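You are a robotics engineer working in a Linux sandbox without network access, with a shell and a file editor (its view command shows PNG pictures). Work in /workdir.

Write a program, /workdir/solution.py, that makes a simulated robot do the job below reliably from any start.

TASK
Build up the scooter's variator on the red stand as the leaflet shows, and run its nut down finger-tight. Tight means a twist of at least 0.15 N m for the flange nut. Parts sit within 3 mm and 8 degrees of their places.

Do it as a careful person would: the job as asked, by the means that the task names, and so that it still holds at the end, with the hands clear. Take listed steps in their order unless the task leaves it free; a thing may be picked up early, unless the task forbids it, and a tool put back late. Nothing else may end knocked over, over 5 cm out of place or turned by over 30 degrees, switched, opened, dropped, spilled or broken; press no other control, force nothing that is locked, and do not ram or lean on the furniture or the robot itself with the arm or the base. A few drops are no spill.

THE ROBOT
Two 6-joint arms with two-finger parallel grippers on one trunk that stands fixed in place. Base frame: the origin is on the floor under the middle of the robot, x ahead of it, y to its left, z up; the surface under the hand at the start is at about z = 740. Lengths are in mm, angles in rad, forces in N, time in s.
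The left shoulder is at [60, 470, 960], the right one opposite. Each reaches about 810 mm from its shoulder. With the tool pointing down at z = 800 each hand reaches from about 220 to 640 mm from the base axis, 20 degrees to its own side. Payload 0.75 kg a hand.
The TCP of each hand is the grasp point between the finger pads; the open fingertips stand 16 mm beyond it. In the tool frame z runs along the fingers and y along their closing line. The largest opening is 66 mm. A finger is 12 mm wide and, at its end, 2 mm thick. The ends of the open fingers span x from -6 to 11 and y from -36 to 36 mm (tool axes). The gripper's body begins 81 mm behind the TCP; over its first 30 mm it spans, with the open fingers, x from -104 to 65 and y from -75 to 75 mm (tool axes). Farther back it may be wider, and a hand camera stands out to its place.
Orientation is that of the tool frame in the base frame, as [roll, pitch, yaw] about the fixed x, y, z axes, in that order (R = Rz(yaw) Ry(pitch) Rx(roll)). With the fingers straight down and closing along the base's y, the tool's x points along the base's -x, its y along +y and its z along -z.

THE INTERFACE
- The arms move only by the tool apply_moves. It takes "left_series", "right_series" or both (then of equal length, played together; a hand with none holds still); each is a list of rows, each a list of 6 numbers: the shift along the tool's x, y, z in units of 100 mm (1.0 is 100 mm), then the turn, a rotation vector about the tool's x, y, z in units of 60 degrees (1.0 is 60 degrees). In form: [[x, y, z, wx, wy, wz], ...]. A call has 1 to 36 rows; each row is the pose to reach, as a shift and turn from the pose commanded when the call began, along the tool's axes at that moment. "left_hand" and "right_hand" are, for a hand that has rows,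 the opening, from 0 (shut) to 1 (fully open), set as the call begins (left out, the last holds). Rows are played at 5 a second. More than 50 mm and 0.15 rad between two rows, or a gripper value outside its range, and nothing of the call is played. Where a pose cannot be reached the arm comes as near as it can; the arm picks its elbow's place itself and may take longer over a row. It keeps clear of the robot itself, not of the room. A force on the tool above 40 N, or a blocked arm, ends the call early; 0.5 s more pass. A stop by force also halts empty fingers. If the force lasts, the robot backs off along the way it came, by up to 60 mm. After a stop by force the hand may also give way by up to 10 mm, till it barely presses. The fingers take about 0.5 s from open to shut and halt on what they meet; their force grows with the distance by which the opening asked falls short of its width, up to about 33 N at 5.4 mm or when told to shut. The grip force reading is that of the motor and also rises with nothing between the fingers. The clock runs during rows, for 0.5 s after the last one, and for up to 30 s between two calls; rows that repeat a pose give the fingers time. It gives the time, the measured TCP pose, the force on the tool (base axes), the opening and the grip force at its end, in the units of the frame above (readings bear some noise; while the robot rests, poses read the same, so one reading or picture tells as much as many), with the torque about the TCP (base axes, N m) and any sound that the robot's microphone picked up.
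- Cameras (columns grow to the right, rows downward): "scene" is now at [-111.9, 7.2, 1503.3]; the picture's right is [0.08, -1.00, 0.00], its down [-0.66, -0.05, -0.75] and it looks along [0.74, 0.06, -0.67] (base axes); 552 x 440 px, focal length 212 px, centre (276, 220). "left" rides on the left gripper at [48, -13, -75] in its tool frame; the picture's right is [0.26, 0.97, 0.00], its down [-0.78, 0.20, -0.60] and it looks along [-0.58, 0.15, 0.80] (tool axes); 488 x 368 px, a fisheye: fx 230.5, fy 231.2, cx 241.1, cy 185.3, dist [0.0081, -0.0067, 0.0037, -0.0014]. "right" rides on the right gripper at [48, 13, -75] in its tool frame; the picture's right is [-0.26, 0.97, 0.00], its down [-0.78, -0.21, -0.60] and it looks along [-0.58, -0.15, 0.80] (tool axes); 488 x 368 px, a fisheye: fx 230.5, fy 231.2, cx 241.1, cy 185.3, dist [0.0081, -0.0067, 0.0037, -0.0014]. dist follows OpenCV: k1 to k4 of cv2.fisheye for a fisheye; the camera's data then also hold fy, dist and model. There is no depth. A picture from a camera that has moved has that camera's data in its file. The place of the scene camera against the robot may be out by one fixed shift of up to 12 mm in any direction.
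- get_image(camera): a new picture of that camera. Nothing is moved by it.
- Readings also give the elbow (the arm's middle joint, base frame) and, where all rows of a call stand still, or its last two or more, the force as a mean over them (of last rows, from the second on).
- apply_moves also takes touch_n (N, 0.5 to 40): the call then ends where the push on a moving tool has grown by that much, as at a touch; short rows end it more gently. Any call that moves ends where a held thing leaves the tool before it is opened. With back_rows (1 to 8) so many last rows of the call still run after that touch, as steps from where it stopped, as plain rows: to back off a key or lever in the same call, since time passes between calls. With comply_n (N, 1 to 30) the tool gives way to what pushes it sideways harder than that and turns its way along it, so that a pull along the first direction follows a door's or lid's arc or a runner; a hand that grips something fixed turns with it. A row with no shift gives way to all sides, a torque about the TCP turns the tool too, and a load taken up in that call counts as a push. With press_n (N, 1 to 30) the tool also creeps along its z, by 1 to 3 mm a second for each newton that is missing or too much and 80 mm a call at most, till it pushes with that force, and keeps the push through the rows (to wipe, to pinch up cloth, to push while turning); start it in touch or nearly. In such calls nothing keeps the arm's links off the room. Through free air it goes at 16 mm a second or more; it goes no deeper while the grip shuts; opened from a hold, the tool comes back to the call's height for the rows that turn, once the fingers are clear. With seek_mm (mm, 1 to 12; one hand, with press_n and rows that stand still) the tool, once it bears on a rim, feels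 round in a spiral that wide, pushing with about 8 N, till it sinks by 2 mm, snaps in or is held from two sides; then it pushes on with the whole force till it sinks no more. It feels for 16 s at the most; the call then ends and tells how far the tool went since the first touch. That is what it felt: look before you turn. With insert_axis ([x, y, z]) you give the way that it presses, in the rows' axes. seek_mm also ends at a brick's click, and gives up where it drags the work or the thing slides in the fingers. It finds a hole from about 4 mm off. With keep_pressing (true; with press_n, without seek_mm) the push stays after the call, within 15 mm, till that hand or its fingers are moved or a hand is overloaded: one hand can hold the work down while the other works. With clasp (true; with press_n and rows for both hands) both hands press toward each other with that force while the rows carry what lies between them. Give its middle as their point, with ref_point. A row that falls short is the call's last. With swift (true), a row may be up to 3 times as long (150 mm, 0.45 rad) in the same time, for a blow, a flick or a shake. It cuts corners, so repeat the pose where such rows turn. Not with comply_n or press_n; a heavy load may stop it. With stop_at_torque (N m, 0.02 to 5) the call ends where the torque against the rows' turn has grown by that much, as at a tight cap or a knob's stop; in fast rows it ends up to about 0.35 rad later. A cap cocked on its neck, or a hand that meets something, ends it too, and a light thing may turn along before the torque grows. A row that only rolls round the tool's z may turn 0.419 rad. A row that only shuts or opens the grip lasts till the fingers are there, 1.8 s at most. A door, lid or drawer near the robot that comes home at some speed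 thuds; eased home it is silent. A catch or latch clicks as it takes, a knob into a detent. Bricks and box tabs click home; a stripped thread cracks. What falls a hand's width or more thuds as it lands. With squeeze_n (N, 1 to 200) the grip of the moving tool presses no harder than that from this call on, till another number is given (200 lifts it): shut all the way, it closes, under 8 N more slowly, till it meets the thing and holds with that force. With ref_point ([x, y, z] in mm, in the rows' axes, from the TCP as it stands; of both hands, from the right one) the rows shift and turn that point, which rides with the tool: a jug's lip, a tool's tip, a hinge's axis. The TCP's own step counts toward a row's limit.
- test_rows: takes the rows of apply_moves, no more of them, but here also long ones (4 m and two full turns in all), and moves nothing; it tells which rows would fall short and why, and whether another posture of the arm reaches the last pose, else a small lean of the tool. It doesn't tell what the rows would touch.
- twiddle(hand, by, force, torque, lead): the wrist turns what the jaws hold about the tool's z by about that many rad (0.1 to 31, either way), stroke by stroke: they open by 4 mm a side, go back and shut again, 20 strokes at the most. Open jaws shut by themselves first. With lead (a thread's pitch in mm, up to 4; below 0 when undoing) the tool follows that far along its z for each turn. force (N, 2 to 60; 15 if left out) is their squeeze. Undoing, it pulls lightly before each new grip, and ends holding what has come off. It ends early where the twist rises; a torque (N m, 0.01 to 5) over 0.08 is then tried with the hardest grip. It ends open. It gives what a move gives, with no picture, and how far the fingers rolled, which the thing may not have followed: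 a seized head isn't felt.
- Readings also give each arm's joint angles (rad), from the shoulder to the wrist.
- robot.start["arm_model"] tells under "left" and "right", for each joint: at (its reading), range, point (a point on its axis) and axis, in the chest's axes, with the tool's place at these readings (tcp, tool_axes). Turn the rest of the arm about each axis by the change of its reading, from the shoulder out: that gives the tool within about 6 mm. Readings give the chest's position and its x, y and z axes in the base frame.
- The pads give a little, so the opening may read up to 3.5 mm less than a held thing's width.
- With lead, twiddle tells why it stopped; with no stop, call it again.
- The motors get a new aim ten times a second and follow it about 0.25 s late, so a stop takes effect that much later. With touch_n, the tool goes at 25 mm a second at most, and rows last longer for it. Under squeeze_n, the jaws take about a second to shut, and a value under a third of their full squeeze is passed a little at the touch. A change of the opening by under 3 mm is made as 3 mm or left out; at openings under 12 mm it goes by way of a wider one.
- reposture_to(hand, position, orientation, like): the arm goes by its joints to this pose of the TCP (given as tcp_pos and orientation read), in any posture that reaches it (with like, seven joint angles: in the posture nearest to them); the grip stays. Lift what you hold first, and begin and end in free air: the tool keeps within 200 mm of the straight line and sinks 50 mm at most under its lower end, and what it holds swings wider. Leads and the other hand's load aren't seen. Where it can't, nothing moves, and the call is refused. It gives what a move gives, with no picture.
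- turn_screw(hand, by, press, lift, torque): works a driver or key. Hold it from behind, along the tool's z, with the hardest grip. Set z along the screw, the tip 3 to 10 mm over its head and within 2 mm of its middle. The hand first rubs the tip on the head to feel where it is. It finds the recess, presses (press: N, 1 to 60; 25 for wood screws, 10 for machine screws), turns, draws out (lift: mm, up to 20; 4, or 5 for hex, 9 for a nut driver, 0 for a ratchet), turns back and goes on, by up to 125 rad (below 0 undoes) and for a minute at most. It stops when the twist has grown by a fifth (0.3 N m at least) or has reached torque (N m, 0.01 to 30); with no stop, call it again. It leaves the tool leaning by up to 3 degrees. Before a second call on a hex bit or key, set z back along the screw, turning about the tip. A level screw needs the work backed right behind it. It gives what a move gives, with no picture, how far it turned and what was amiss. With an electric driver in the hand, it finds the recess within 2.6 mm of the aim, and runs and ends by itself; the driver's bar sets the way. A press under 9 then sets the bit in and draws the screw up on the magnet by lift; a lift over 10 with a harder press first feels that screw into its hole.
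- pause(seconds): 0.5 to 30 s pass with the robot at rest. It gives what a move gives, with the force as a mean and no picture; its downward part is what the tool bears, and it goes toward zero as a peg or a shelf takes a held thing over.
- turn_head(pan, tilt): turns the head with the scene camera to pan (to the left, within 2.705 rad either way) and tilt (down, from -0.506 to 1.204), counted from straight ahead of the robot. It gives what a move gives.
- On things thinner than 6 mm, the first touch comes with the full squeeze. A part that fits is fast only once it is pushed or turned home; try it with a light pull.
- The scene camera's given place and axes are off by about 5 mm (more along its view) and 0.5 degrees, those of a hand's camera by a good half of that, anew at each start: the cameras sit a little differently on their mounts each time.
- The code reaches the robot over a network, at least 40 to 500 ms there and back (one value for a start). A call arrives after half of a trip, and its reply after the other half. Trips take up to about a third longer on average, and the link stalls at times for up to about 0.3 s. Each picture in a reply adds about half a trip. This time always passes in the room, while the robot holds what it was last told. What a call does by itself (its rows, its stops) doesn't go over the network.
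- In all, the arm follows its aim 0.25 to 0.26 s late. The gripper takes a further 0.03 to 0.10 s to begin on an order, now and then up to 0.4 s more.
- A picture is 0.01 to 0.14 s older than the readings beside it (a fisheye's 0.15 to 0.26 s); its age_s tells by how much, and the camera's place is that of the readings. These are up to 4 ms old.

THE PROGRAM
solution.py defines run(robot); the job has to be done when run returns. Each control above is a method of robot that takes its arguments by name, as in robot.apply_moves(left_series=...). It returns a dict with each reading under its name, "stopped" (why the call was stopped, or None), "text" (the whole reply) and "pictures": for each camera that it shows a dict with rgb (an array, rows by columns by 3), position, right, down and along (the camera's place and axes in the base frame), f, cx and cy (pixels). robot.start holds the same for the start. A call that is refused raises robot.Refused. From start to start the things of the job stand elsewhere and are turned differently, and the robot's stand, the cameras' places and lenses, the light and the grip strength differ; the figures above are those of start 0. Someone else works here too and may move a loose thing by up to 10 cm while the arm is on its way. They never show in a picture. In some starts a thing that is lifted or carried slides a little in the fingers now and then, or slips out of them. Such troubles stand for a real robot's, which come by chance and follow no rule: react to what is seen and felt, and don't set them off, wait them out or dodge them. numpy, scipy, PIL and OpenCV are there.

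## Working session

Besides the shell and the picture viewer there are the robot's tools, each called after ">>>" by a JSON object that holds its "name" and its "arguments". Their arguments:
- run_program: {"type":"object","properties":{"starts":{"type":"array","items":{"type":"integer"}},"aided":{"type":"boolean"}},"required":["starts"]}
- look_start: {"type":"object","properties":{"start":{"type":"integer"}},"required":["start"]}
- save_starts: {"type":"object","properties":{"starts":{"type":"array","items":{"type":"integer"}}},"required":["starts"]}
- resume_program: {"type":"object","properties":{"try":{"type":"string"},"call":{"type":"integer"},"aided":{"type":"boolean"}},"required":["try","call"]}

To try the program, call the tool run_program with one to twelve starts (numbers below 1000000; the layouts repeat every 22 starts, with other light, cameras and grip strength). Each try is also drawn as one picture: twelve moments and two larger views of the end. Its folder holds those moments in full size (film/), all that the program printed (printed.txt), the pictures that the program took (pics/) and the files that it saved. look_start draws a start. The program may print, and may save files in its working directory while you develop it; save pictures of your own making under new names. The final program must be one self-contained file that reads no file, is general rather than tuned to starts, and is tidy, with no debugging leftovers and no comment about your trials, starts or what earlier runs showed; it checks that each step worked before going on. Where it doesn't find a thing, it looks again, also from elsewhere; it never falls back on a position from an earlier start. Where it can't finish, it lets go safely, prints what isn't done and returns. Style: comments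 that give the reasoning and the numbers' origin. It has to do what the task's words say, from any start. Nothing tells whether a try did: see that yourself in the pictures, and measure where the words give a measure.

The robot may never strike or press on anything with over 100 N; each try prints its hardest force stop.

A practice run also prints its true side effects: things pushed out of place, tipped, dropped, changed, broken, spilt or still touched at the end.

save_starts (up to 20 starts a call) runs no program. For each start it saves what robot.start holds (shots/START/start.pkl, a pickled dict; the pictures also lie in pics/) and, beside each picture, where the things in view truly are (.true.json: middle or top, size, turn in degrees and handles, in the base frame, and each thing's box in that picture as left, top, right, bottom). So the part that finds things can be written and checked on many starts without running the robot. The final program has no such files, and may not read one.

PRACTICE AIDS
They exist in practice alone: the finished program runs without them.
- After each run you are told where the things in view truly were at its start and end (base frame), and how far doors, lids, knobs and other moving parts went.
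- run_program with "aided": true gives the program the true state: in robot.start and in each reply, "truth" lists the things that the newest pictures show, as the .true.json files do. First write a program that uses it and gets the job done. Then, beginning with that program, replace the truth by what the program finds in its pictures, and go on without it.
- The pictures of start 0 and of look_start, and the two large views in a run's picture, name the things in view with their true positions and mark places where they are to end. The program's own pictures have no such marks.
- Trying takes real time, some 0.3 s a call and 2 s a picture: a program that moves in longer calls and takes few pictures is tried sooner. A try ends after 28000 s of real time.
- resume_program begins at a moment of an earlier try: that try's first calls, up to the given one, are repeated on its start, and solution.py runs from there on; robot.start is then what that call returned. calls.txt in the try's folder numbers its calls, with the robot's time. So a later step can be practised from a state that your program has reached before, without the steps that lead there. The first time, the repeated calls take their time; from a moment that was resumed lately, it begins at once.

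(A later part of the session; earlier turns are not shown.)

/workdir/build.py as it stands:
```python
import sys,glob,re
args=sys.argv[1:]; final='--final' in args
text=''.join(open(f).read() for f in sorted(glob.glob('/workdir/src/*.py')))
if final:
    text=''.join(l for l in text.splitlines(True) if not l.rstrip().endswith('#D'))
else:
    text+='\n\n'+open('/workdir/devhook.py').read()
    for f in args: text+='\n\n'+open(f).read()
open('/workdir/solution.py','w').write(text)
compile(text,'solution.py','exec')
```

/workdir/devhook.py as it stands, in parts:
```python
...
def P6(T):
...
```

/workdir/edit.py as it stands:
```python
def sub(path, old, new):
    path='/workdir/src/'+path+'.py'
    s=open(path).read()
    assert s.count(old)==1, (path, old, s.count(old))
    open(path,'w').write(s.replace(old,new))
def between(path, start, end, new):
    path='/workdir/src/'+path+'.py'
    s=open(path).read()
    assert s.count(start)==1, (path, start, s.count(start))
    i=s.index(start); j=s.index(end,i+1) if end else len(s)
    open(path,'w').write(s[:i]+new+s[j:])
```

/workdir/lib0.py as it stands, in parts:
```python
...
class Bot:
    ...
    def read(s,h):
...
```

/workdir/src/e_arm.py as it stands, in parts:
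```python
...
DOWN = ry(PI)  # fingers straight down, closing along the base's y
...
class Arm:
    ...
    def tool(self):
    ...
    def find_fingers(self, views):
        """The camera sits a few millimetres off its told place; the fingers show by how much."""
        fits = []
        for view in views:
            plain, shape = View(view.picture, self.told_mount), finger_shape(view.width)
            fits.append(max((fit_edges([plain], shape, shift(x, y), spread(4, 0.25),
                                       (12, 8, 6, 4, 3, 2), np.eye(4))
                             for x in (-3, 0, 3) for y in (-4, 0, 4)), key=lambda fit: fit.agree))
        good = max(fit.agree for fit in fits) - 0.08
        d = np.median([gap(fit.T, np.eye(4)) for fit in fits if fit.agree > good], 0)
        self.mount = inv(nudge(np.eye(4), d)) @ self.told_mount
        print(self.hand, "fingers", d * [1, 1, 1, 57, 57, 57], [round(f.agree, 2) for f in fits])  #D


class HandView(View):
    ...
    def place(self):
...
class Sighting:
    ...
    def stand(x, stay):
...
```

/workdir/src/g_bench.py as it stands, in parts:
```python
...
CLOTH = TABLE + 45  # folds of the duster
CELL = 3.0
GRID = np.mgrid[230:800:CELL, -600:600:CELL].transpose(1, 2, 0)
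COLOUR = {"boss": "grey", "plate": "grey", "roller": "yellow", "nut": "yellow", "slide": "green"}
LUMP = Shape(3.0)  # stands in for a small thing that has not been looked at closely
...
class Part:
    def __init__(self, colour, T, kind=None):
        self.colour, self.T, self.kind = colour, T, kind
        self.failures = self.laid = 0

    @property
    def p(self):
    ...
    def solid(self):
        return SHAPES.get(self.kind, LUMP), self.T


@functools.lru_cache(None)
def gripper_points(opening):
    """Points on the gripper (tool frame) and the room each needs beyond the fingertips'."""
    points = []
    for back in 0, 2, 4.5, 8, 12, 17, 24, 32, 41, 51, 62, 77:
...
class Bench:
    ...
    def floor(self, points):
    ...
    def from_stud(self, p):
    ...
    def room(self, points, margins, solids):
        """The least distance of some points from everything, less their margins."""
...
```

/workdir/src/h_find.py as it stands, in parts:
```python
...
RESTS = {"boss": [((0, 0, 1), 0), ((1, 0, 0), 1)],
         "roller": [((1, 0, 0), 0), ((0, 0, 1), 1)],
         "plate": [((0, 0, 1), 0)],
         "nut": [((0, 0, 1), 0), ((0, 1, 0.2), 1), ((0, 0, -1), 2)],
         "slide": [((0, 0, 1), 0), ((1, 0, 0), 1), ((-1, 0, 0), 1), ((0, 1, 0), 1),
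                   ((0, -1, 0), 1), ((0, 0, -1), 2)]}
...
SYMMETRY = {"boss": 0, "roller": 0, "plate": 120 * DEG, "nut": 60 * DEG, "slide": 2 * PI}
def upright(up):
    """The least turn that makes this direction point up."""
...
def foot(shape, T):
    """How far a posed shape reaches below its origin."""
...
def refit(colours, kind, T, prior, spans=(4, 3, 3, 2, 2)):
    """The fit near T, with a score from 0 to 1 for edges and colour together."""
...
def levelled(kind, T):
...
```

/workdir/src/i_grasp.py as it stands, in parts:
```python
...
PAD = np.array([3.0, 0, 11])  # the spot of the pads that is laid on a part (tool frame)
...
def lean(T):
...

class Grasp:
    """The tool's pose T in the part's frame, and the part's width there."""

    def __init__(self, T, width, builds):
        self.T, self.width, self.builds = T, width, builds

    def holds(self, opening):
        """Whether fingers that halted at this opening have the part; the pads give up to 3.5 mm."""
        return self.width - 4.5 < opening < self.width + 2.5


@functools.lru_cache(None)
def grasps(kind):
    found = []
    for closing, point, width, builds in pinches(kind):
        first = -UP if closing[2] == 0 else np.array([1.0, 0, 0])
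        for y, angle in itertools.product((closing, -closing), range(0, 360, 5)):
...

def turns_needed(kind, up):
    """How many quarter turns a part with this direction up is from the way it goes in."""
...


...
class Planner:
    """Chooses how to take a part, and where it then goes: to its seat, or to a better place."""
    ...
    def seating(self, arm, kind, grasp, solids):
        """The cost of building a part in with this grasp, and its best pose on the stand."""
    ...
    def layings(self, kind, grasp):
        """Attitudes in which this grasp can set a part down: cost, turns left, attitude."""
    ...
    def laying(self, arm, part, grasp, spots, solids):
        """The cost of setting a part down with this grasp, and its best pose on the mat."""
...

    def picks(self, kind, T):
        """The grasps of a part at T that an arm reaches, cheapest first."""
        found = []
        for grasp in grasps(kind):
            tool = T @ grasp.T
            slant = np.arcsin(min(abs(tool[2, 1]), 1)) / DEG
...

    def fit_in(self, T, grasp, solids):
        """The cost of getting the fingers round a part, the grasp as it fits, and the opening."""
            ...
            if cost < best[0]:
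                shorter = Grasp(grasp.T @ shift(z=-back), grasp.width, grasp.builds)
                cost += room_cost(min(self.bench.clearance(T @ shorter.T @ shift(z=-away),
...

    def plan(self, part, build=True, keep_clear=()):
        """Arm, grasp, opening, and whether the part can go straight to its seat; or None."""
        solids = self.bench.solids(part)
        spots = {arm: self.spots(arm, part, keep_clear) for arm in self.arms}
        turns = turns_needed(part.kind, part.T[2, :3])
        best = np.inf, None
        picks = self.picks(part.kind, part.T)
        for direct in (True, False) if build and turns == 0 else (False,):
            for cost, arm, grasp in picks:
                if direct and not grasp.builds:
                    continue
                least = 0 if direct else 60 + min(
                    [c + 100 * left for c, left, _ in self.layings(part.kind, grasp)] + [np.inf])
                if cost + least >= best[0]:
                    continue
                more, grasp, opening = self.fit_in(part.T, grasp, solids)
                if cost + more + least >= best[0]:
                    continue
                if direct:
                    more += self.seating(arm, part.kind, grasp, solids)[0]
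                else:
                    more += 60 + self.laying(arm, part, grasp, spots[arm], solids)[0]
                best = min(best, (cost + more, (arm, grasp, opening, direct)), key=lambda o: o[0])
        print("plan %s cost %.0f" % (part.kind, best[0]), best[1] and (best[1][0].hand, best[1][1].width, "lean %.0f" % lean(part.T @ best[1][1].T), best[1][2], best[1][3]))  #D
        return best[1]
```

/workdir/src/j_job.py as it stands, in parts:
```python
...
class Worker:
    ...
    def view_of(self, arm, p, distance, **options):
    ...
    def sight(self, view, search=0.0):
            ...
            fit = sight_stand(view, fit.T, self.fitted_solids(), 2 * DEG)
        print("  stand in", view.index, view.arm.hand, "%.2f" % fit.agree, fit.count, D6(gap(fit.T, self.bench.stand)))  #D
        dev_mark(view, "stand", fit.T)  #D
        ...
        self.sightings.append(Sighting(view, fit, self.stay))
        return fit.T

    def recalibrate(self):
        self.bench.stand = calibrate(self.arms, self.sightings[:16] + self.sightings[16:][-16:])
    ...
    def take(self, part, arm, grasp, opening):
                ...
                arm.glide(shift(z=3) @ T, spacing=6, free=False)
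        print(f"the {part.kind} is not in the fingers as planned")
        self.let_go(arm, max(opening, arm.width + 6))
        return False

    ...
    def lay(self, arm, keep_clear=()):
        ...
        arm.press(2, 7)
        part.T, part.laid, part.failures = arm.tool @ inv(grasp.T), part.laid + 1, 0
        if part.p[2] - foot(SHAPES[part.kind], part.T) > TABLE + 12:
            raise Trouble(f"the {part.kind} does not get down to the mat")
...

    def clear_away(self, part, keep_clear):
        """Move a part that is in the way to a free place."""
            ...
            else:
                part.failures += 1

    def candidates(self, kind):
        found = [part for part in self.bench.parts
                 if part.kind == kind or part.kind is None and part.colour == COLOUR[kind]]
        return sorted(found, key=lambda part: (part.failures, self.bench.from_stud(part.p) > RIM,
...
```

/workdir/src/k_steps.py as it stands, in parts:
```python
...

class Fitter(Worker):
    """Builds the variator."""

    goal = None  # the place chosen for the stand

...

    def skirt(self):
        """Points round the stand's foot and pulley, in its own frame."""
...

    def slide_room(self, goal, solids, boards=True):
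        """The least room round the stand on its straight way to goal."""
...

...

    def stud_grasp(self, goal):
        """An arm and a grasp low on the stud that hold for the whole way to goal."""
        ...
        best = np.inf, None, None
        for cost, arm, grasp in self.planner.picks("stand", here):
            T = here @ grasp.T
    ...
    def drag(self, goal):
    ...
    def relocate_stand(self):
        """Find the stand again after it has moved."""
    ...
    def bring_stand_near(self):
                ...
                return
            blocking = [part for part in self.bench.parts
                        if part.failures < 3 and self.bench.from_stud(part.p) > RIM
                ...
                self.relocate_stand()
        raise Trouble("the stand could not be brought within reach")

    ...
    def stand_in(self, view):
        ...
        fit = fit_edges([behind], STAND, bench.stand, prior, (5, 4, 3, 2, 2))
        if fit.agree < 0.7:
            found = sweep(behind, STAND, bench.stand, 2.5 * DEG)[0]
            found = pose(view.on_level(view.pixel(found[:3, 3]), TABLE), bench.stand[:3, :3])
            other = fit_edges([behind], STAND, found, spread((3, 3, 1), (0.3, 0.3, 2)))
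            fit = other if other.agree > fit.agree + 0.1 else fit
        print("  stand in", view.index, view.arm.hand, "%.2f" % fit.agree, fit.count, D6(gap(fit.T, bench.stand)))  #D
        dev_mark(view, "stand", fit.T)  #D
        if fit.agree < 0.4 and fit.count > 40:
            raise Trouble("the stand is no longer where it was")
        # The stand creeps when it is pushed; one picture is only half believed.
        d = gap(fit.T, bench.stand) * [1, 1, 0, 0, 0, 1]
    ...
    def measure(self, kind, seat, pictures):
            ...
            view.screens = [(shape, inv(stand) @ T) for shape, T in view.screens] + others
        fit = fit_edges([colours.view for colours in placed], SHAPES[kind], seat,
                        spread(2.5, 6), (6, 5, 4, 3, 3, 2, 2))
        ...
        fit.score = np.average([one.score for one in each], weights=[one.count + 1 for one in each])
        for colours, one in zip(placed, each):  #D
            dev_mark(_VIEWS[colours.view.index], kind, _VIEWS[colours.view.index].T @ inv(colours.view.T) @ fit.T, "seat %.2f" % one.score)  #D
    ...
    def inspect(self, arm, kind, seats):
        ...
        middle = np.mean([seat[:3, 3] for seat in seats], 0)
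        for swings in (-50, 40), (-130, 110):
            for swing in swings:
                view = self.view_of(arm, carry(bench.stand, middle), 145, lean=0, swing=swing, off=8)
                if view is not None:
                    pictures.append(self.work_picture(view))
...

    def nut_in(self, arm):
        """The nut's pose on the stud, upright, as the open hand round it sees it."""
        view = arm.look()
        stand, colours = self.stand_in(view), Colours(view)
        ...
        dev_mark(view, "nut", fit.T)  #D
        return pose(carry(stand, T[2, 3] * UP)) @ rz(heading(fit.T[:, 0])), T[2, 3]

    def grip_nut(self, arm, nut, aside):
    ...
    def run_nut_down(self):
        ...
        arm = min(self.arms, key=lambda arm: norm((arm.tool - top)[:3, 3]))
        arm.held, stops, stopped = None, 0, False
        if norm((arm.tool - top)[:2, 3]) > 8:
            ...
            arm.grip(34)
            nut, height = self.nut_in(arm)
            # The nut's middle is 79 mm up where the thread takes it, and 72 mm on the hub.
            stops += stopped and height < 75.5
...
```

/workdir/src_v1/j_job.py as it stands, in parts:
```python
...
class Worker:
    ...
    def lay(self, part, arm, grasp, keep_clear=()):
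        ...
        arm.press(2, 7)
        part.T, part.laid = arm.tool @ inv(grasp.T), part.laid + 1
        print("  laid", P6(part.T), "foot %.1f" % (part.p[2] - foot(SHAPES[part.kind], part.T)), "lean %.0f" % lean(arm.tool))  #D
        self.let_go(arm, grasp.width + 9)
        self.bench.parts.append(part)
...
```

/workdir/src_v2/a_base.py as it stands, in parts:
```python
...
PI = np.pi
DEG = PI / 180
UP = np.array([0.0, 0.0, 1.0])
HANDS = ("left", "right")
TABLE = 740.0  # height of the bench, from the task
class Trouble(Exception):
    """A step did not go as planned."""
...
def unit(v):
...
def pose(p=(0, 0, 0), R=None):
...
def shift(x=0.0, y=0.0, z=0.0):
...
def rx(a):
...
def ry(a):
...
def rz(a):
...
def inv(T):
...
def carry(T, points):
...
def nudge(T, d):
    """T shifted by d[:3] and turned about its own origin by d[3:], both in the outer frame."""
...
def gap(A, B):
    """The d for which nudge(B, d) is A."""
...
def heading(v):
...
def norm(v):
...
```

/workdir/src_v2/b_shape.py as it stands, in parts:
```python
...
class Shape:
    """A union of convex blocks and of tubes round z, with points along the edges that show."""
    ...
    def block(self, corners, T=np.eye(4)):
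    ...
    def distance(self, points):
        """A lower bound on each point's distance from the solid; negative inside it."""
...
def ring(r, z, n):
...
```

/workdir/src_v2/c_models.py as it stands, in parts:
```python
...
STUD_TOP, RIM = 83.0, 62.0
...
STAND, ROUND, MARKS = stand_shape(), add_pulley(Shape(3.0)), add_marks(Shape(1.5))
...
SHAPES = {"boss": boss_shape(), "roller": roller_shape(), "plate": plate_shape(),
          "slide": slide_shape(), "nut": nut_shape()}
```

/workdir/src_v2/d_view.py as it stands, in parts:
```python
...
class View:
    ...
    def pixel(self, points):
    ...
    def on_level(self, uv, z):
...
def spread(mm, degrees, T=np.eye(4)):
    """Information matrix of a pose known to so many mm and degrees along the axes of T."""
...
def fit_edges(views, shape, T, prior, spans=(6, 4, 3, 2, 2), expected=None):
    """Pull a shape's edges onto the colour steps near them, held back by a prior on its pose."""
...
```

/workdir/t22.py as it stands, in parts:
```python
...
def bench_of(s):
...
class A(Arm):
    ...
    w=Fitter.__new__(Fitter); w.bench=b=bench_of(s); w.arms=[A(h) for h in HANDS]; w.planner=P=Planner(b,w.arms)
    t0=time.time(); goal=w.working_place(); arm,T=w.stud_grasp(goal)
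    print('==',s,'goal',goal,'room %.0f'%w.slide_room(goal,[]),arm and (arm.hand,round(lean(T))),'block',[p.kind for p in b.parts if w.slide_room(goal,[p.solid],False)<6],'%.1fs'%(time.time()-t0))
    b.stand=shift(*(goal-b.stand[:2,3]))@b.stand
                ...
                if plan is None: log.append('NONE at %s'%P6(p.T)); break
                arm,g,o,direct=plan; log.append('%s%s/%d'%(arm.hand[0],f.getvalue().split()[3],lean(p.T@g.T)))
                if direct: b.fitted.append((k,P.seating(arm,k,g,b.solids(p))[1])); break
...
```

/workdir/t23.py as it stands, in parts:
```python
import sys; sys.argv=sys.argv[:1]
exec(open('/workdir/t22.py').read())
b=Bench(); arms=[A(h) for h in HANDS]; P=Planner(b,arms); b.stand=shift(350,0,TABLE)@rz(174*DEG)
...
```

```bash
cd /workdir; rm -rf src_v3; cp -r src src_v3; cat > /tmp/e1.py <<'EOF'
exec(open('/workdir/edit.py').read())
between('i_grasp','class Grasp:','@functools.lru_cache(None)\ndef grasps','''class Grasp:
    """The tool's pose T in the part's frame, and the part's width there."""

    def __init__(self, T, width, builds, least=None):
        self.T, self.width, self.builds = T, width, builds
        self.least = least or width - 4.5  # the pads give up to 3.5 mm

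    def holds(self, opening):
        """Whether fingers that halted at this opening have the part."""
        return self.least < opening < self.width + 2.5

    def moved(self, T):
        return Grasp(self.T @ T, self.width, self.builds, self.least)


''')
sub('i_grasp','''def turns_needed(kind, up):''','''def rough_grasps(kind, T):
    """Grasps that take no notice of a part's faces: good enough to bring it to a better place."""
    corners = SHAPES[kind].corners @ T[:3, :3].T
    found = []
    for yaw, slant, angle in itertools.product(range(0, 360, 15), (0, -14, 14), range(-50, 51, 10)):
        R = rz(yaw * DEG) @ rx(slant * DEG) @ ry(angle * DEG) @ DOWN
        width = np.ptp(corners @ R[:3, 1])
        if width < 45:
            found.append(Grasp(inv(T) @ pose(T[:3, 3]) @ R @ pose(-PAD), width, False, 8))
    return found


def turns_needed(kind, up):''')
between('i_grasp','    def picks(self, kind, T):','        for grasp in grasps(kind):','''    def picks(self, T, choice):
        """The grasps of a part at T that an arm reaches, cheapest first."""
        found = []
''')
sub('i_grasp','        for grasp in grasps(kind):\n            tool','        for grasp in choice:\n            tool')
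sub('i_grasp','Grasp(grasp.T @ shift(z=-back), grasp.width, grasp.builds)','grasp.moved(shift(z=-back))')
between('i_grasp','    def plan(self, part, build=True, keep_clear=()):',None,'''    def plan(self, part, build=True, keep_clear=()):
        """Arm, grasp, opening, and whether the part can go straight to its seat; or None."""
        kind, solids = part.kind, self.bench.solids(part)
        spots = {arm: self.spots(arm, part, keep_clear) for arm in self.arms}
        best, picks = (np.inf, None), self.picks(part.T, grasps(kind))
        # A detour by the mat costs 60, and 100 more for each turn that is left after it.
        for way, extra in ("direct", 0), ("by the mat", 60), ("rough", 110):
            direct = way == "direct"
            if extra >= best[0] or direct and not (build and turns_needed(kind, part.T[2, :3]) == 0):
                continue
            if way == "rough":
                picks = self.picks(part.T, rough_grasps(kind, part.T))
            for cost, arm, grasp in picks:
                if direct and not grasp.builds:
                    continue
                cost += extra + 25 * sum(part.like_a_miss(part.T @ grasp.T))
                least = 0 if direct else min(
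                    [c + 100 * left for c, left, _ in self.layings(kind, grasp)] + [np.inf])
                if cost + least >= best[0]:
                    continue
                more, grasp, opening = self.fit_in(part.T, grasp, solids)
                if cost + more + least >= best[0]:
                    continue
                if direct:
                    more += self.seating(arm, kind, grasp, solids)[0]
                else:
                    more += self.laying(arm, part, grasp, spots[arm], solids)[0]
                best = min(best, (cost + more, (arm, grasp, opening, direct)), key=lambda o: o[0])
        print("plan %s cost %.0f" % (part.kind, best[0]), best[1] and (best[1][0].hand, round(best[1][1].width, 1), "lean %.0f" % lean(part.T @ best[1][1].T), round(best[1][2]), best[1][3], "rough" * (best[1][1].least == 8)))  #D
        return best[1]
''')
sub('g_bench','''        self.failures = self.laid = 0
''','''        self.failures = self.laid = 0
        self.misses = []  # tool poses at which the fingers shut and did not get it
''')
sub('g_bench','''        return SHAPES.get(self.kind, LUMP), self.T
''','''        return SHAPES.get(self.kind, LUMP), self.T

    def like_a_miss(self, tool):
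        """For each miss, whether this grasp comes and closes within 20 degrees of it."""
        return [tool[:3, 2] @ T[:3, 2] > 0.94 and abs(tool[:3, 1] @ T[:3, 1]) > 0.94
                for T in self.misses]
''')
sub('j_job','''        print(f"the {part.kind} is not in the fingers as planned")
''','''        print(f"the {part.kind} is not in the fingers as planned")
        part.misses.append(T)
''')
sub('j_job','''        part.T, part.laid, part.failures = arm.tool @ inv(grasp.T), part.laid + 1, 0
''','''        part.T, part.laid = arm.tool @ inv(grasp.T), part.laid + 1
        part.failures, part.misses = 0, []
''')
sub('j_job','''            part.failures += 1
            if plan is None and part.failures > 1:  # its neighbours may leave the fingers no room
''','''            part.failures += 1
            if plan is None and part.failures > 3:
                break
            if plan is None and part.failures > 1:  # its neighbours may leave the fingers no room
''')
sub('k_steps','self.planner.picks("stand", here)','self.planner.picks(here, grasps("stand"))')
between('k_steps','    def slide_room(self, goal, solids, boards=True):','    def stud_grasp','''    def track_of(self, start, goal):
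        """The points that the stand's skirt passes on the straight way between two places."""
        ways = np.linspace(start, goal, 14) - self.bench.stand[:2, 3]
        return np.concatenate([carry(shift(*way) @ self.bench.stand, SKIRT) for way in ways])

    def board_room(self, start, goal):
        gaps = ndimage.distance_transform_edt(self.bench.heights == TABLE) * CELL
        cells = np.round((self.track_of(start, goal)[:, :2] - GRID[0, 0]) / CELL).astype(int).clip(0)
        return np.percentile(gaps[cells[:, 0], cells[:, 1]], 0.3)

    def working_place(self):
        """Where both arms reach all round the stud with the hand upright, clear of the boards.

        The slides go in farthest out and have to be upright, so their side is favoured.
        """
        side = np.sign(sum(part.p[1] for part in self.candidates("slide")))
        places = [np.array([x, y], float) for x in (335, 345, 355, 365) for y in range(-30, 31, 6)]
        return min(places, key=lambda p: abs(p[0] - 338) / 10 + abs(p[1] - 18 * side) / 5
                   - min(self.board_room(p, p), 10))

    def next_stop(self):
        """The working place, or a place beside it where a board's corner bars the straight way."""
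        here = self.bench.stand[:2, 3]
        if here[0] < self.goal[0] + 25:
            return self.goal
        return min((self.goal + (0, aside) for aside in range(-96, 97, 8)),
                   key=lambda p: abs(p[1] - self.goal[1]) - 10 * min(self.board_room(here, p), 15))

''')
between('k_steps','    def skirt(self):','    def track_of','')
sub('k_steps','''

class Fitter(Worker):''','''SKIRT = STAND.points[np.linalg.norm(STAND.points[:, :2], axis=1) > 61][::3]  # foot and rim


class Fitter(Worker):''')
between('k_steps','            blocking = [part for part in self.bench.parts','        raise Trouble("the stand could not be brought','''            stop = self.next_stop()
            track = self.track_of(self.bench.stand[:2, 3], stop)
            blocking = [part for part in self.bench.parts
                        if part.failures < 3 and self.bench.from_stud(part.p) > RIM
                        and part.solid[0].distance(carry(inv(part.T), track)).min() < 10]
            print("goal", self.goal, stop, "blocking", [(p.kind, p.p.round()) for p in blocking])  #D
            for part in blocking:
                self.clear_away(part, [self.goal, stop])
            if not blocking:
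                self.drag(stop)
                self.relocate_stand()
''')
between('k_steps','        if fit.agree < 0.7:\n            found = sweep','        print("  stand in"','''        if fit.agree < 0.7:
            found = sweep(behind, STAND, bench.stand, 2.5 * DEG)[0]
            starts = [pose(view.on_level(view.pixel(found[:3, 3]), TABLE), bench.stand[:3, :3])]
            starts += [pose(aside) @ bench.stand for aside in ring(3.5, 0, 6)]
            other = max((fit_edges([behind], STAND, T, spread((3, 3, 1), (0.3, 0.3, 2)))
                         for T in starts), key=lambda fit: fit.agree)
            fit = other if other.agree > fit.agree + 0.1 else fit
''')
between('k_steps','        # The stand creeps when it is pushed;','        return fit.T\n\n    def work_picture','''        # The stand creeps when it is pushed. The first 1.5 mm may as well be the arm's own error.
        d = gap(fit.T, bench.stand) * [1, 1, 0, 0, 0, 1]
        crept = 1 - 1.5 / max(norm(d[:2]), 1.5) if fit.agree > 0.7 else 0
        bench.stand = nudge(bench.stand, d * max(0.5 * min(fit.count / 400, 1), crept))
''')
between('k_steps','        fit = fit_edges([colours.view for colours in placed], SHAPES[kind], seat,','        for colours, one in zip(placed, each)','''        fits = []
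        # A wide search may catch on the edges beside a part, so it has to be clearly better.
        for prior, spans, doubt in ((spread(1.2, 4), (3, 3, 2, 2), 0),
                                    (spread(2.5, 6), (6, 5, 4, 3, 3, 2, 2), 0.03)):
            fit = fit_edges([colours.view for colours in placed], SHAPES[kind], seat, prior, spans)
            each = [refit(colours, kind, fit.T, spread(0.5, 1), (2, 2)) for colours in placed]
            fit.score = np.average([one.score for one in each],
                                   weights=[one.count + 1 for one in each]) - doubt
            fits.append(fit)
        fit = max(fits, key=lambda fit: fit.score)
''')
sub('k_steps','''        for swings in (-50, 40), (-130, 110):
            for swing in swings:
                view = self.view_of(arm, carry(bench.stand, middle), 145, lean=0, swing=swing, off=8)
''','''        for tilt, swings in (22, (-55, 45)), (0, (-130, 110)):  # slanting views tell the height
            for swing in swings:
                view = self.view_of(arm, carry(bench.stand, middle), 145, lean=tilt, swing=swing, off=8)
''')
sub('k_steps','''        return pose(carry(stand, T[2, 3] * UP)) @ rz(heading(fit.T[:, 0])), T[2, 3]
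''','''        height = T[2, 3] if fit.score > 0.5 else height
        return pose(carry(stand, height * UP)) @ rz(heading(fit.T[:, 0])), height
''')
sub('k_steps','''    def nut_in(self, arm):
        """The nut's pose on the stud, upright, as the open hand round it sees it."""
''','''    def nut_in(self, arm, height):
        """The nut's pose as the open hand round it sees it, and its height: the old, if unclear."""
''')
sub('k_steps','arm.held, stops, stopped = None, 0, False','arm.held, stops, stopped, height = None, 0, False, 80')
sub('k_steps','self.nut_in(arm)\n','self.nut_in(arm, height)\n')
EOF
python3 /tmp/e1.py && python3 build.py && python3 - <<'EOF'
s=open('/workdir/t22.py').read()
s=s.replace("goal=w.working_place(); arm,T=w.stud_grasp(goal)","w.goal=goal=w.working_place(); stop=w.next_stop(); arm,T=w.stud_grasp(stop); tr=w.track_of(b.stand[:2,3],stop)")
s=s.replace("'room %.0f'%w.slide_room(goal,[])","stop,'room %.0f %.0f'%(w.board_room(b.stand[:2,3],stop),w.board_room(stop,goal))").replace("w.slide_room(goal,[p.solid],False)<6","p.solid[0].distance(carry(inv(p.T),tr)).min()<10")
s=s.replace("lean(p.T@g.T)))","lean(p.T@g.T))+'R'*(g.least==8))")
open('/workdir/t22.py','w').write(s)
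EOF
time python3 t22.py 13 2 9 17
```

```text
== 13 goal [335.  18.] [335.  58.] room 18 33 ('left', 20) block [] 0.3s
  boss l0/0 1s;  roller r14/15 0s;  roller l17/15 0s;  roller r34/30 0s;  roller l100/50 l13/0 4s;  roller r15/0 0s;  plate r9/4 0s;  slide l262/29R l102/35 l3/0 2s;  slide l6/0 0s;  slide l7/0 0s;  nut r1/0 0s;
== 2 goal [335.  18.] [335. -30.] room 15 39 ('right', 15) block [] 0.2s
  boss l20/14 1s;  roller l98/40 l10/0 2s;  roller r11/0 0s;  roller l17/15 0s;  roller r98/40 r11/0 3s;  roller l116/35 l13/0 1s;  roller r105/29 r25/5 2s;  plate r4/6 0s;  slide l2/0 0s;  slide l3/0 0s;  slide l11/0 0s;  nut r176/20R r1/0 1s;
== 9 goal [335.  18.] [335.  50.] room 18 27 ('left', 20) block [] 0.2s
  boss l19/14 1s;  roller l12/0 1s;  roller r101/50 r12/0 3s;  roller l98/40 l11/0 2s;  roller r20/30 0s;  roller r14/0 0s;  plate r9/4 0s;  slide l1/0 0s;  slide l4/0 0s;  slide l2/0 0s;  nut r2/0 0s;
== 17 goal [335.  18.] [335.  50.] room 18 41 ('left', 10) block ['plate'] 0.3s
  boss l0/0 0s;  roller l17/0 1s;  roller r11/0 0s;  roller l18/15 0s;  roller r108/45 r13/0 2s;  roller l12/0 0s;  roller r27/5 0s;  plate r9/3 0s;  slide l3/0 0s;  slide l195/19 l111/35 l4/0 2s;  slide l7/0 0s;  nut r1/0 0s;
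real	0m33.370s
user	0m33.173s
sys	0m0.218s
```

```bash
cd /workdir; cat > t38.py <<'EOF'
# Monte-Carlo of the planner: one part at a random place
import sys,io,contextlib
src=open('/workdir/t22.py').read().split("if __name__")[0]; exec(src)
rng=np.random.default_rng(int(sys.argv[1])); N=int(sys.argv[2])
for it in range(N):
    s=int(rng.integers(22)); w=Fitter.__new__(Fitter); w.bench=b=bench_of(s); w.arms=[A(h) for h in HANDS]; w.planner=P=Planner(b,w.arms)
    sy=b.stand[1,3]; b.stand=shift(*(np.array([335,10])-b.stand[:2,3]))@b.stand
    lf=Shape(3.0); front=rng.uniform(690,720); lf.block([(x,y,z) for y in (sy-210,sy+230) for x,z in ((0,0),(75,300),(150,0))]); b.fixtures=[(lf,shift(front,0,TABLE))]
    k=['boss','roller','slide','slide','nut'][rng.integers(5)]
    up=RESTS[k][rng.integers(len(RESTS[k]))][0]
    R=rz(rng.uniform(0,2*PI))@upright(up); sh=SHAPES[k]
    while True:
        p=np.array([rng.uniform(385,690),rng.uniform(-430,430),0]); fl=b.floor(p+carry(R,sh.corners)*1.1)
        T=pose(p+UP*(fl.max()+foot(sh,R)))@R
        if fl.max()==fl.min()<CLOTH and b.room(carry(T,sh.corners)+UP*2,np.zeros(len(sh.corners)),b.solids())>1: break
    p=Part(COLOUR[k],levelled(k,T),k); b.parts.append(p); log=[]; t0=time.time(); T0=T
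    for _ in range(6):
        f=io.StringIO()
        with contextlib.redirect_stdout(f): plan=P.plan(p)
        if plan is None: log.append('NONE at %s'%P6(p.T)); break
        arm,g,o,direct=plan; log.append('%s%s/%d'%(arm.hand[0],f.getvalue().split()[3],lean(p.T@g.T))+'R'*(g.least==8))
        if direct: break
        T=P.laying(arm,p,g,P.spots(arm,p),b.solids(p))[1]
        ups=[unit(u) for u,_ in RESTS[k]]+([-UP,unit(T[2,:3]*[1,1,0])] if SYMMETRY[k]==0 else [])
        up2=max(ups,key=lambda u:u@T[2,:3]); R=upright(T[:3,:3]@up2)@pose(R=T[:3,:3])
        p.T=levelled(k,shift(T[0,3],T[1,3],TABLE+foot(SHAPES[k],R))@R); p.laid+=1
    else: log.append('LOOP')
    print(s,k,up,P6(T0),'front %.0f'%front,' '.join(log),'%.0fs'%(time.time()-t0),flush=True)
EOF
nohup python3 t38.py 1 400 > /tmp/mc1.txt 2>&1 &
```

```text
(no output)
```

>>> {"name": "run_program", "arguments": {"starts": [123,111,118], "aided": true}}

```text
start 123: the program ran to its end; ended at 1313 s after 610 calls; force stops 0; side effects: none; picture: runs/024_start123/film.png
truly, at the start (base frame, mm): variator pulley middle [538.0, 78.0, 781.0], turned -94.0 degrees; steel boss middle [438.0, 270.0, 768.0], turned -26.0 degrees; ramp plate middle [520.0, -111.0, 763.0], turned 168.0 degrees; roller weight middle [554.0, 422.0, 759.0], turned 100.0 degrees; roller weight middle [607.0, -250.0, 759.0], turned 23.0 degrees; roller weight middle [598.0, 209.0, 759.0], turned 128.0 degrees; roller weight middle [609.0, -142.0, 759.0], turned -93.0 degrees; roller weight middle [518.0, 171.0, 747.0], turned -6.0 degrees; roller weight middle [545.0, -213.0, 759.0], turned 127.0 degrees; slide piece middle [637.0, 188.0, 746.0], turned -91.0 degrees; slide piece middle [513.0,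 319.0, 758.0], turned 106.0 degrees; flange nut middle [424.0, -227.0, 755.0], turned -156.0 degrees; parts board middle [534.0, -139.0, 748.0], turned -93.0 degrees; parts board middle [540.0, 315.0, 748.0], turned -90.0 degrees
truly, at the end (base frame, mm): variator pulley middle [332.0, 22.0, 781.0], turned -87.0 degrees; ramp plate middle [332.0, 22.0, 799.0], turned 152.0 degrees; slide piece middle [334.0, -28.0, 797.0], turned -87.0 degrees; slide piece middle [374.0, 49.0, 797.0], turned 33.0 degrees; slide piece middle [288.0, 45.0, 797.0], turned 154.0 degrees; flange nut middle [332.0, 22.0, 812.0], turned -163.0 degrees; duster middle [509.0, 557.0, 759.0], its own corners [[434.0, 615.0, 769.0], [487.0, 562.0, 741.0], [467.0, 499.0, 741.0], [581.0, 630.0, 741.0]], 28% lying open; parts board middle [537.0, 315.0, 748.0], turned -91.0 degrees; parts board middle [534.0, -138.0, 748.0], turned -93.0 degrees
756.3 | z -0.03 -0.01 1.00 yaw 23.3]'), ('nut', '0.50', '[425.8 -224.5 747.6 | z 0.01 -0.01 1.00 yaw 23.9]')]
  examine 139 [('nut', '0.75', '[423.4 -225.6 756.1 | z -0.04 -0.03 1.00 yaw 23.8]'), ('roller', '0.41', '[424.7 -225.3 746.6 | z 0.29 -0.15 0.94 yaw 159.3]')]
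plan nut cost 3 ('right', 19, 'lean 3', 31, True, '')
  pre-grasp 140 0.73 (-0.3 0.1 0.3 | -0.8 0.2 1.2)
  at grasp (-0.1 -0.5 -1.0 | -0.0 -0.1 -0.0)
  hold 141 w 18.1 0.67 0.75 109 (0.1 0.0 0.1 | -0.3 1.1 0.4)
  hold 142 w 18.1 0.69 0.75 105 (-0.9 -0.2 0.9 | 0.2 -2.8 -0.3)
  stand in 142 right 0.90 202 (0.3 -0.8 -0.6 | -0.1 -0.4 -0.7)
  feel (0, 0) over (-0.3 -1.6 17.8 | -0.4 0.2 -0.0) then (0.8 -0.3 9.7 | -0.2 -0.3 -0.1) top 17.5 [-0.1, -3.3, 2.3]
  stand in 143 right 0.89 192 (-0.0 -0.7 -0.4 | 0.0 0.0 0.1)
  nut 0.73 [-0.7 0.4 81.1 | z -0.01 0.00 1.00 yaw 162.2]
  stroke q5 2.87 w 18.1 [-0.24, 0.14, 0.07] False
  stand in 144 right 0.88 186 (0.1 -0.4 -0.3 | -0.1 0.1 0.1)
  nut 0.69 [-0.6 0.4 80.0 | z -0.01 0.00 1.00 yaw 161.1]
  stroke q5 2.87 w 18.1 [0.2, -0.06, 0.04] False
  stand in 145 right 0.86 186 (-0.1 -0.3 -0.2 | -0.0 0.0 0.1)
  nut 0.66 [-0.5 0.4 78.7 | z -0.01 0.00 1.00 yaw 160.5]
  stroke q5 2.87 w 18.1 [0.16, -0.21, 0.09] False
  stand in 146 right 0.87 189 (-0.1 -0.2 -0.3 | 0.0 0.0 -0.0)
  nut 0.67 [-0.5 0.3 77.6 | z -0.01 0.01 1.00 yaw 162.6]
  stroke q5 2.87 w 18.1 [0.08, -0.03, 0.06] False
  stand in 147 right 0.86 180 (-0.7 -1.9 -0.2 | 0.1 0.1 -0.0)
  nut 0.68 [-0.6 0.4 76.9 | z -0.01 0.00 1.00 yaw 160.6]
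  stroke q5 2.87 w 18.1 [0.03, -0.02, 0.07] False
  stand in 148 right 0.91 184 (-0.5 -1.8 -0.3 | 0.0 0.0 -0.0)
  nut 0.71 [-0.6 0.4 75.6 | z -0.00 0.01 1.00 yaw 162.4]
  stroke q5 2.88 w 18.1 [0.24, -0.1, 0.02] False
  stand in 149 right 0.88 174 (-0.5 -1.9 -0.3 | -0.1 0.0 -0.0)
  nut 0.70 [-0.5 0.3 74.4 | z -0.01 0.01 1.00 yaw 161.8]
right arm stopped: stopped in row 15 (right hand): the torque grew by the amount asked; the commanded pose is now the measured one
  stroke q5 1.82 w 18.3 [-0.28, 0.12, -0.03] True
  stand in 150 right 0.92 201 (-0.5 -1.5 -0.4 | -0.1 -0.1 0.1)
  nut 0.67 [-0.1 0.0 73.2 | z -0.01 -0.02 1.00 yaw -133.0]
right arm stopped: stopped in row 7 (right hand): the torque grew by the amount asked; the commanded pose is now the measured one
  stroke q5 -2.36 w 18.3 [-0.28, 0.15, -0.02] True
  stand in 151 right 0.90 201 (-0.3 -1.4 -0.0 | 0.0 -0.0 0.1)
  nut 0.64 [-0.0 0.6 73.7 | z 0.01 -0.00 1.00 yaw 102.8]
the variator is built and its nut is tight

start 111: the program ran to its end; ended at 1440 s after 568 calls; force stops 0; side effects: none; picture: runs/024_start111/film.png
truly, at the start (base frame, mm): variator pulley middle [532.0, 47.0, 781.0], turned -90.0 degrees; steel boss middle [578.0, 135.0, 751.0], turned 4.0 degrees; ramp plate middle [495.0, -105.0, 763.0], turned 79.0 degrees; roller weight middle [509.0, 236.0, 759.0], turned -96.0 degrees; roller weight middle [503.0, -209.0, 759.0], turned 24.0 degrees; roller weight middle [568.0, 310.0, 759.0], turned -170.0 degrees; roller weight middle [417.0, 356.0, 747.0], turned -37.0 degrees; slide piece middle [521.0, 324.0, 758.0], turned 120.0 degrees; slide piece middle [567.0, 227.0, 758.0], turned -44.0 degrees; flange nut middle [589.0, -271.0, 755.0], turned 166.0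 degrees; parts board middle [540.0, 265.0, 748.0], turned -90.0 degrees; duster middle [509.0, 507.0, 759.0], its own corners [[434.0, 565.0, 769.0], [487.0, 512.0, 741.0], [467.0, 449.0, 741.0], [581.0, 580.0, 741.0]], 28% lying open; leaflet middle [785.0, 120.0, 873.0], turned -93.0 degrees
truly, at the end (base frame, mm): variator pulley middle [337.0, 32.0, 781.0], turned -89.0 degrees; ramp plate middle [337.0, 32.0, 799.0], turned 151.0 degrees; slide piece middle [293.0, 56.0, 797.0], turned 151.0 degrees; slide piece middle [338.0, -18.0, 797.0], turned -87.0 degrees; slide piece middle [380.0, 58.0, 797.0], turned 31.0 degrees; flange nut middle [337.0, 32.0, 812.0], turned 137.0 degrees; duster middle [509.0, 507.0, 759.0], its own corners [[434.0, 565.0, 769.0], [487.0, 512.0, 741.0], [467.0, 449.0, 741.0], [581.0, 580.0, 741.0]], 28% lying open; parts board middle [540.0, 265.0, 748.0], turned -90.0 degrees; parts board middle [525.0, -170.0, 748.0], turned -95.0 degrees
20.5] (0.0 0.5 0.2 | 0.7 -0.1 0.5)
  seat slide 0.66 0.76 198 [49.8 0.4 57.9 | z 0.01 0.03 1.00 yaw 1.5] (-0.2 0.4 0.6 | -1.9 0.4 1.5)
  examine 140 [('nut', '0.70', '[586.1 -276.7 755.8 | z -0.01 -0.00 1.00 yaw -15.1]'), ('nut', '0.46', '[586.1 -276.6 755.7 | z -0.02 -0.01 1.00 yaw 19.6]')]
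plan nut cost 5 ('right', 19, 'lean 1', 31, True, '')
  pre-grasp 141 0.70 (0.5 -0.3 0.4 | -0.1 -0.4 -0.2)
  at grasp (0.1 1.2 0.3 | -0.1 -0.1 -0.2)
  hold 142 w 18.0 0.60 0.64 112 (-0.3 0.0 0.0 | 0.6 0.0 0.4)
  hold 143 w 18.0 0.60 0.80 112 (0.0 0.0 -0.2 | -0.0 0.1 0.1)
  stand in 143 right 0.95 213 (-0.2 0.4 1.5 | 0.1 0.2 -0.0)
  feel (0, 0) over (0.2 0.0 22.0 | -0.4 0.0 -0.2) then (-0.7 0.6 9.3 | 0.0 0.3 -0.1) top 17.5 [4.4, 10.9, 11.2]
  stand in 144 right 0.85 224 (-0.3 2.3 1.7 | 0.2 0.0 -0.1)
  nut 0.68 [-0.0 -0.1 80.0 | z -0.01 0.02 1.00 yaw 168.0]
  stroke q5 2.86 w 18.0 [-0.35, 0.1, 0.08] False
  stand in 145 right 0.71 214 (-0.1 2.3 -0.7 | 0.3 -0.1 0.1)
  nut 0.66 [-0.2 0.6 82.3 | z -0.00 0.01 1.00 yaw 166.7]
  stroke q5 2.87 w 18.0 [-0.34, 0.15, 0.08] False
  stand in 146 right 0.89 216 (-0.1 1.1 1.5 | 0.1 0.1 -0.1)
  nut 0.69 [-0.0 -0.1 78.2 | z -0.01 0.02 1.00 yaw 168.2]
  stroke q5 2.87 w 18.0 [0.06, 0.08, 0.04] False
  stand in 147 right 0.90 220 (-0.0 0.7 1.6 | -0.1 0.0 0.4)
  nut 0.71 [-0.3 0.2 77.9 | z -0.01 0.01 1.00 yaw 168.9]
  stroke q5 2.87 w 18.0 [0.36, -0.02, -0.01] False
  stand in 148 right 0.90 208 (-0.1 0.8 1.4 | -0.1 0.1 0.3)
  nut 0.65 [-0.2 0.1 76.7 | z -0.00 0.02 1.00 yaw 167.4]
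  stroke q5 2.87 w 18.0 [-0.18, 0.21, 0.04] False
  stand in 149 right 0.91 214 (0.2 0.9 1.9 | 0.1 0.0 -0.2)
  nut 0.68 [-0.4 0.2 75.3 | z -0.01 0.01 1.00 yaw 169.5]
  stroke q5 2.87 w 18.0 [0.39, -0.11, 0.04] False
  stand in 150 right 0.93 211 (-0.1 0.6 1.9 | 0.1 0.0 -0.0)
  nut 0.64 [-0.2 0.0 74.1 | z -0.01 0.02 1.00 yaw 169.4]
right arm stopped: stopped in row 16 (right hand): the torque grew by the amount asked; the commanded pose is now the measured one
  stroke q5 1.90 w 18.1 [0.28, -0.19, -0.09] True
  stand in 151 right 0.91 217 (-0.2 -0.1 1.6 | 0.1 -0.0 0.0)
  nut 0.65 [-0.4 -0.2 73.7 | z -0.00 -0.00 1.00 yaw -133.7]
right arm stopped: stopped in row 5 (right hand): the torque grew by the amount asked; the commanded pose is now the measured one
  stroke q5 -2.28 w 18.1 [0.09, 0.03, -0.04] True
  stand in 152 right 0.89 251 (1.2 0.6 1.7 | 0.2 -0.0 -0.0)
  nut 0.56 [-0.0 0.4 73.5 | z -0.01 -0.01 1.00 yaw 105.8]
the variator is built and its nut is tight

start 118: the program ran to its end; ended at 1352 s after 636 calls; force stops 0; side effects: none; picture: runs/024_start118/film.png
truly, at the start (base frame, mm): variator pulley middle [588.0, 45.0, 781.0], turned 174.0 degrees; steel boss middle [560.0, 190.0, 768.0], turned -74.0 degrees; ramp plate middle [659.0, -130.0, 758.0], turned 52.0 degrees; roller weight middle [644.0, 360.0, 759.0], turned -177.0 degrees; roller weight middle [390.0, -247.0, 750.0], turned -175.0 degrees; roller weight middle [606.0, 174.0, 759.0], turned -170.0 degrees; roller weight middle [623.0, -269.0, 759.0], turned 172.0 degrees; roller weight middle [654.0, 172.0, 759.0], turned -52.0 degrees; roller weight middle [587.0, -245.0, 759.0], turned -12.0 degrees; slide piece middle [495.0, 125.0, 746.0], turned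 -145.0 degrees; slide piece middle [537.0, 383.0, 752.0], turned 111.0 degrees; slide piece middle [448.0, 205.0, 750.0], turned 99.0 degrees; flange nut middle [539.0, -288.0, 755.0], turned 83.0 degrees; parts board middle [595.0, -189.0, 748.0], turned -89.0 degrees; parts board middle [590.0, 265.0, 748.0], turned -90.0 degrees
truly, at the end (base frame, mm): variator pulley middle [337.0, 10.0, 781.0], turned -158.0 degrees; ramp plate middle [337.0, 10.0, 799.0], turned -159.0 degrees; slide piece middle [344.0, 58.0, 797.0], turned 81.0 degrees; slide piece middle [376.0, -22.0, 797.0], turned -38.0 degrees; slide piece middle [290.0, -9.0, 797.0], turned -159.0 degrees; flange nut middle [337.0, 10.0, 812.0], turned 124.0 degrees; duster middle [559.0, 507.0, 759.0], its own corners [[484.0, 565.0, 769.0], [537.0, 512.0, 741.0], [517.0, 449.0, 741.0], [631.0, 580.0, 741.0]], 28% lying open; parts board middle [590.0, 265.0, 748.0], turned -90.0 degrees; parts board middle [595.0, -189.0, 748.0], turned -89.0 degrees
z -0.02 0.01 1.00 yaw 23.1]'), ('nut', '0.52', '[543.2 -287.5 745.6 | z -0.01 -0.02 -1.00 yaw 20.3]')]
  examine 146 [('nut', '0.79', '[543.3 -287.3 756.5 | z -0.04 -0.00 1.00 yaw 23.3]'), ('nut', '0.50', '[543.3 -287.1 744.9 | z -0.01 0.02 -1.00 yaw -4.4]')]
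plan nut cost 2 ('right', 19, 'lean 2', 31, True, '')
  pre-grasp 147 0.68 (-0.7 0.1 1.2 | 0.0 0.7 0.2)
  at grasp (-0.4 -0.0 1.0 | -0.1 -0.1 0.0)
  hold 148 w 18.2 0.68 0.78 109 (-1.0 -0.1 0.3 | -0.2 -0.7 -0.6)
  hold 149 w 18.2 0.69 0.82 111 (0.1 0.2 -0.4 | -1.0 -1.0 0.1)
  stand in 149 right 0.91 219 (0.4 -2.0 -1.1 | -0.2 0.0 -0.0)
  feel (0, 0) over (0.1 -0.2 21.3 | -0.1 0.3 0.2) then (0.6 1.3 11.4 | 0.1 -0.3 0.2) top 17.5 [1.8, 1.8, 2.5]
  stand in 150 right 0.86 248 (1.0 0.1 -0.2 | -0.0 -0.4 -0.3)
  nut 0.70 [-0.4 -0.4 80.5 | z 0.01 -0.02 1.00 yaw -128.4]
  stroke q5 2.87 w 18.2 [0.02, -0.08, 0.02] False
  stand in 151 right 0.88 239 (0.6 -0.3 -0.4 | 0.0 -0.3 -0.2)
  nut 0.72 [-0.4 -0.5 79.6 | z -0.00 -0.02 1.00 yaw -129.2]
  stroke q5 2.87 w 18.2 [-0.04, 0.03, 0.02] False
  stand in 152 right 0.88 238 (0.3 -0.7 -0.5 | -0.0 -0.4 -0.2)
  nut 0.68 [-0.5 -0.4 78.6 | z -0.00 -0.01 1.00 yaw -129.3]
  stroke q5 2.87 w 18.2 [0.0, 0.04, 0.0] False
  stand in 153 right 0.88 236 (0.4 -0.8 -0.5 | -0.0 -0.4 -0.1)
  nut 0.75 [-0.4 -0.4 77.4 | z -0.00 -0.01 1.00 yaw -128.8]
  stroke q5 2.87 w 18.2 [-0.14, 0.03, 0.07] False
  stand in 154 right 0.86 233 (0.2 -1.1 -0.3 | 0.0 -0.4 -0.0)
  nut 0.57 [-0.5 -0.5 76.3 | z -0.00 -0.01 1.00 yaw -129.6]
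  stroke q5 2.87 w 18.2 [0.13, 0.0, 0.06] False
  stand in 155 right 0.89 233 (0.1 -1.3 -0.4 | -0.0 -0.4 0.2)
  nut 0.65 [-0.5 -0.4 75.3 | z -0.01 -0.00 1.00 yaw -129.5]
  stroke q5 2.88 w 18.1 [-0.14, 0.13, 0.06] False
  stand in 156 right 0.90 233 (-0.3 -1.7 -0.3 | -0.0 -0.4 0.2)
  nut 0.67 [-0.4 -0.4 74.1 | z 0.00 -0.01 1.00 yaw -128.8]
right arm stopped: stopped in row 7 (right hand): the torque grew by the amount asked; the commanded pose is now the measured one
  stroke q5 0.93 w 18.3 [-0.22, 0.18, -0.06] True
  stand in 157 right 0.83 236 (-1.3 -2.4 -0.5 | -0.3 -0.0 0.4)
  nut 0.41 [0.5 -0.2 73.6 | z 0.01 0.01 1.00 yaw -17.1]
right arm stopped: stopped in row 5 (right hand): the torque grew by the amount asked; the commanded pose is now the measured one
  stroke q5 -2.20 w 18.5 [-0.28, 0.22, -0.02] True
  stand in 158 right 0.84 227 (0.6 -1.9 -0.6 | -0.0 -0.2 0.1)
  nut 0.37 [-0.4 -0.0 73.5 | z -0.00 0.00 1.00 yaw 162.6]
the variator is built and its nut is tight
```

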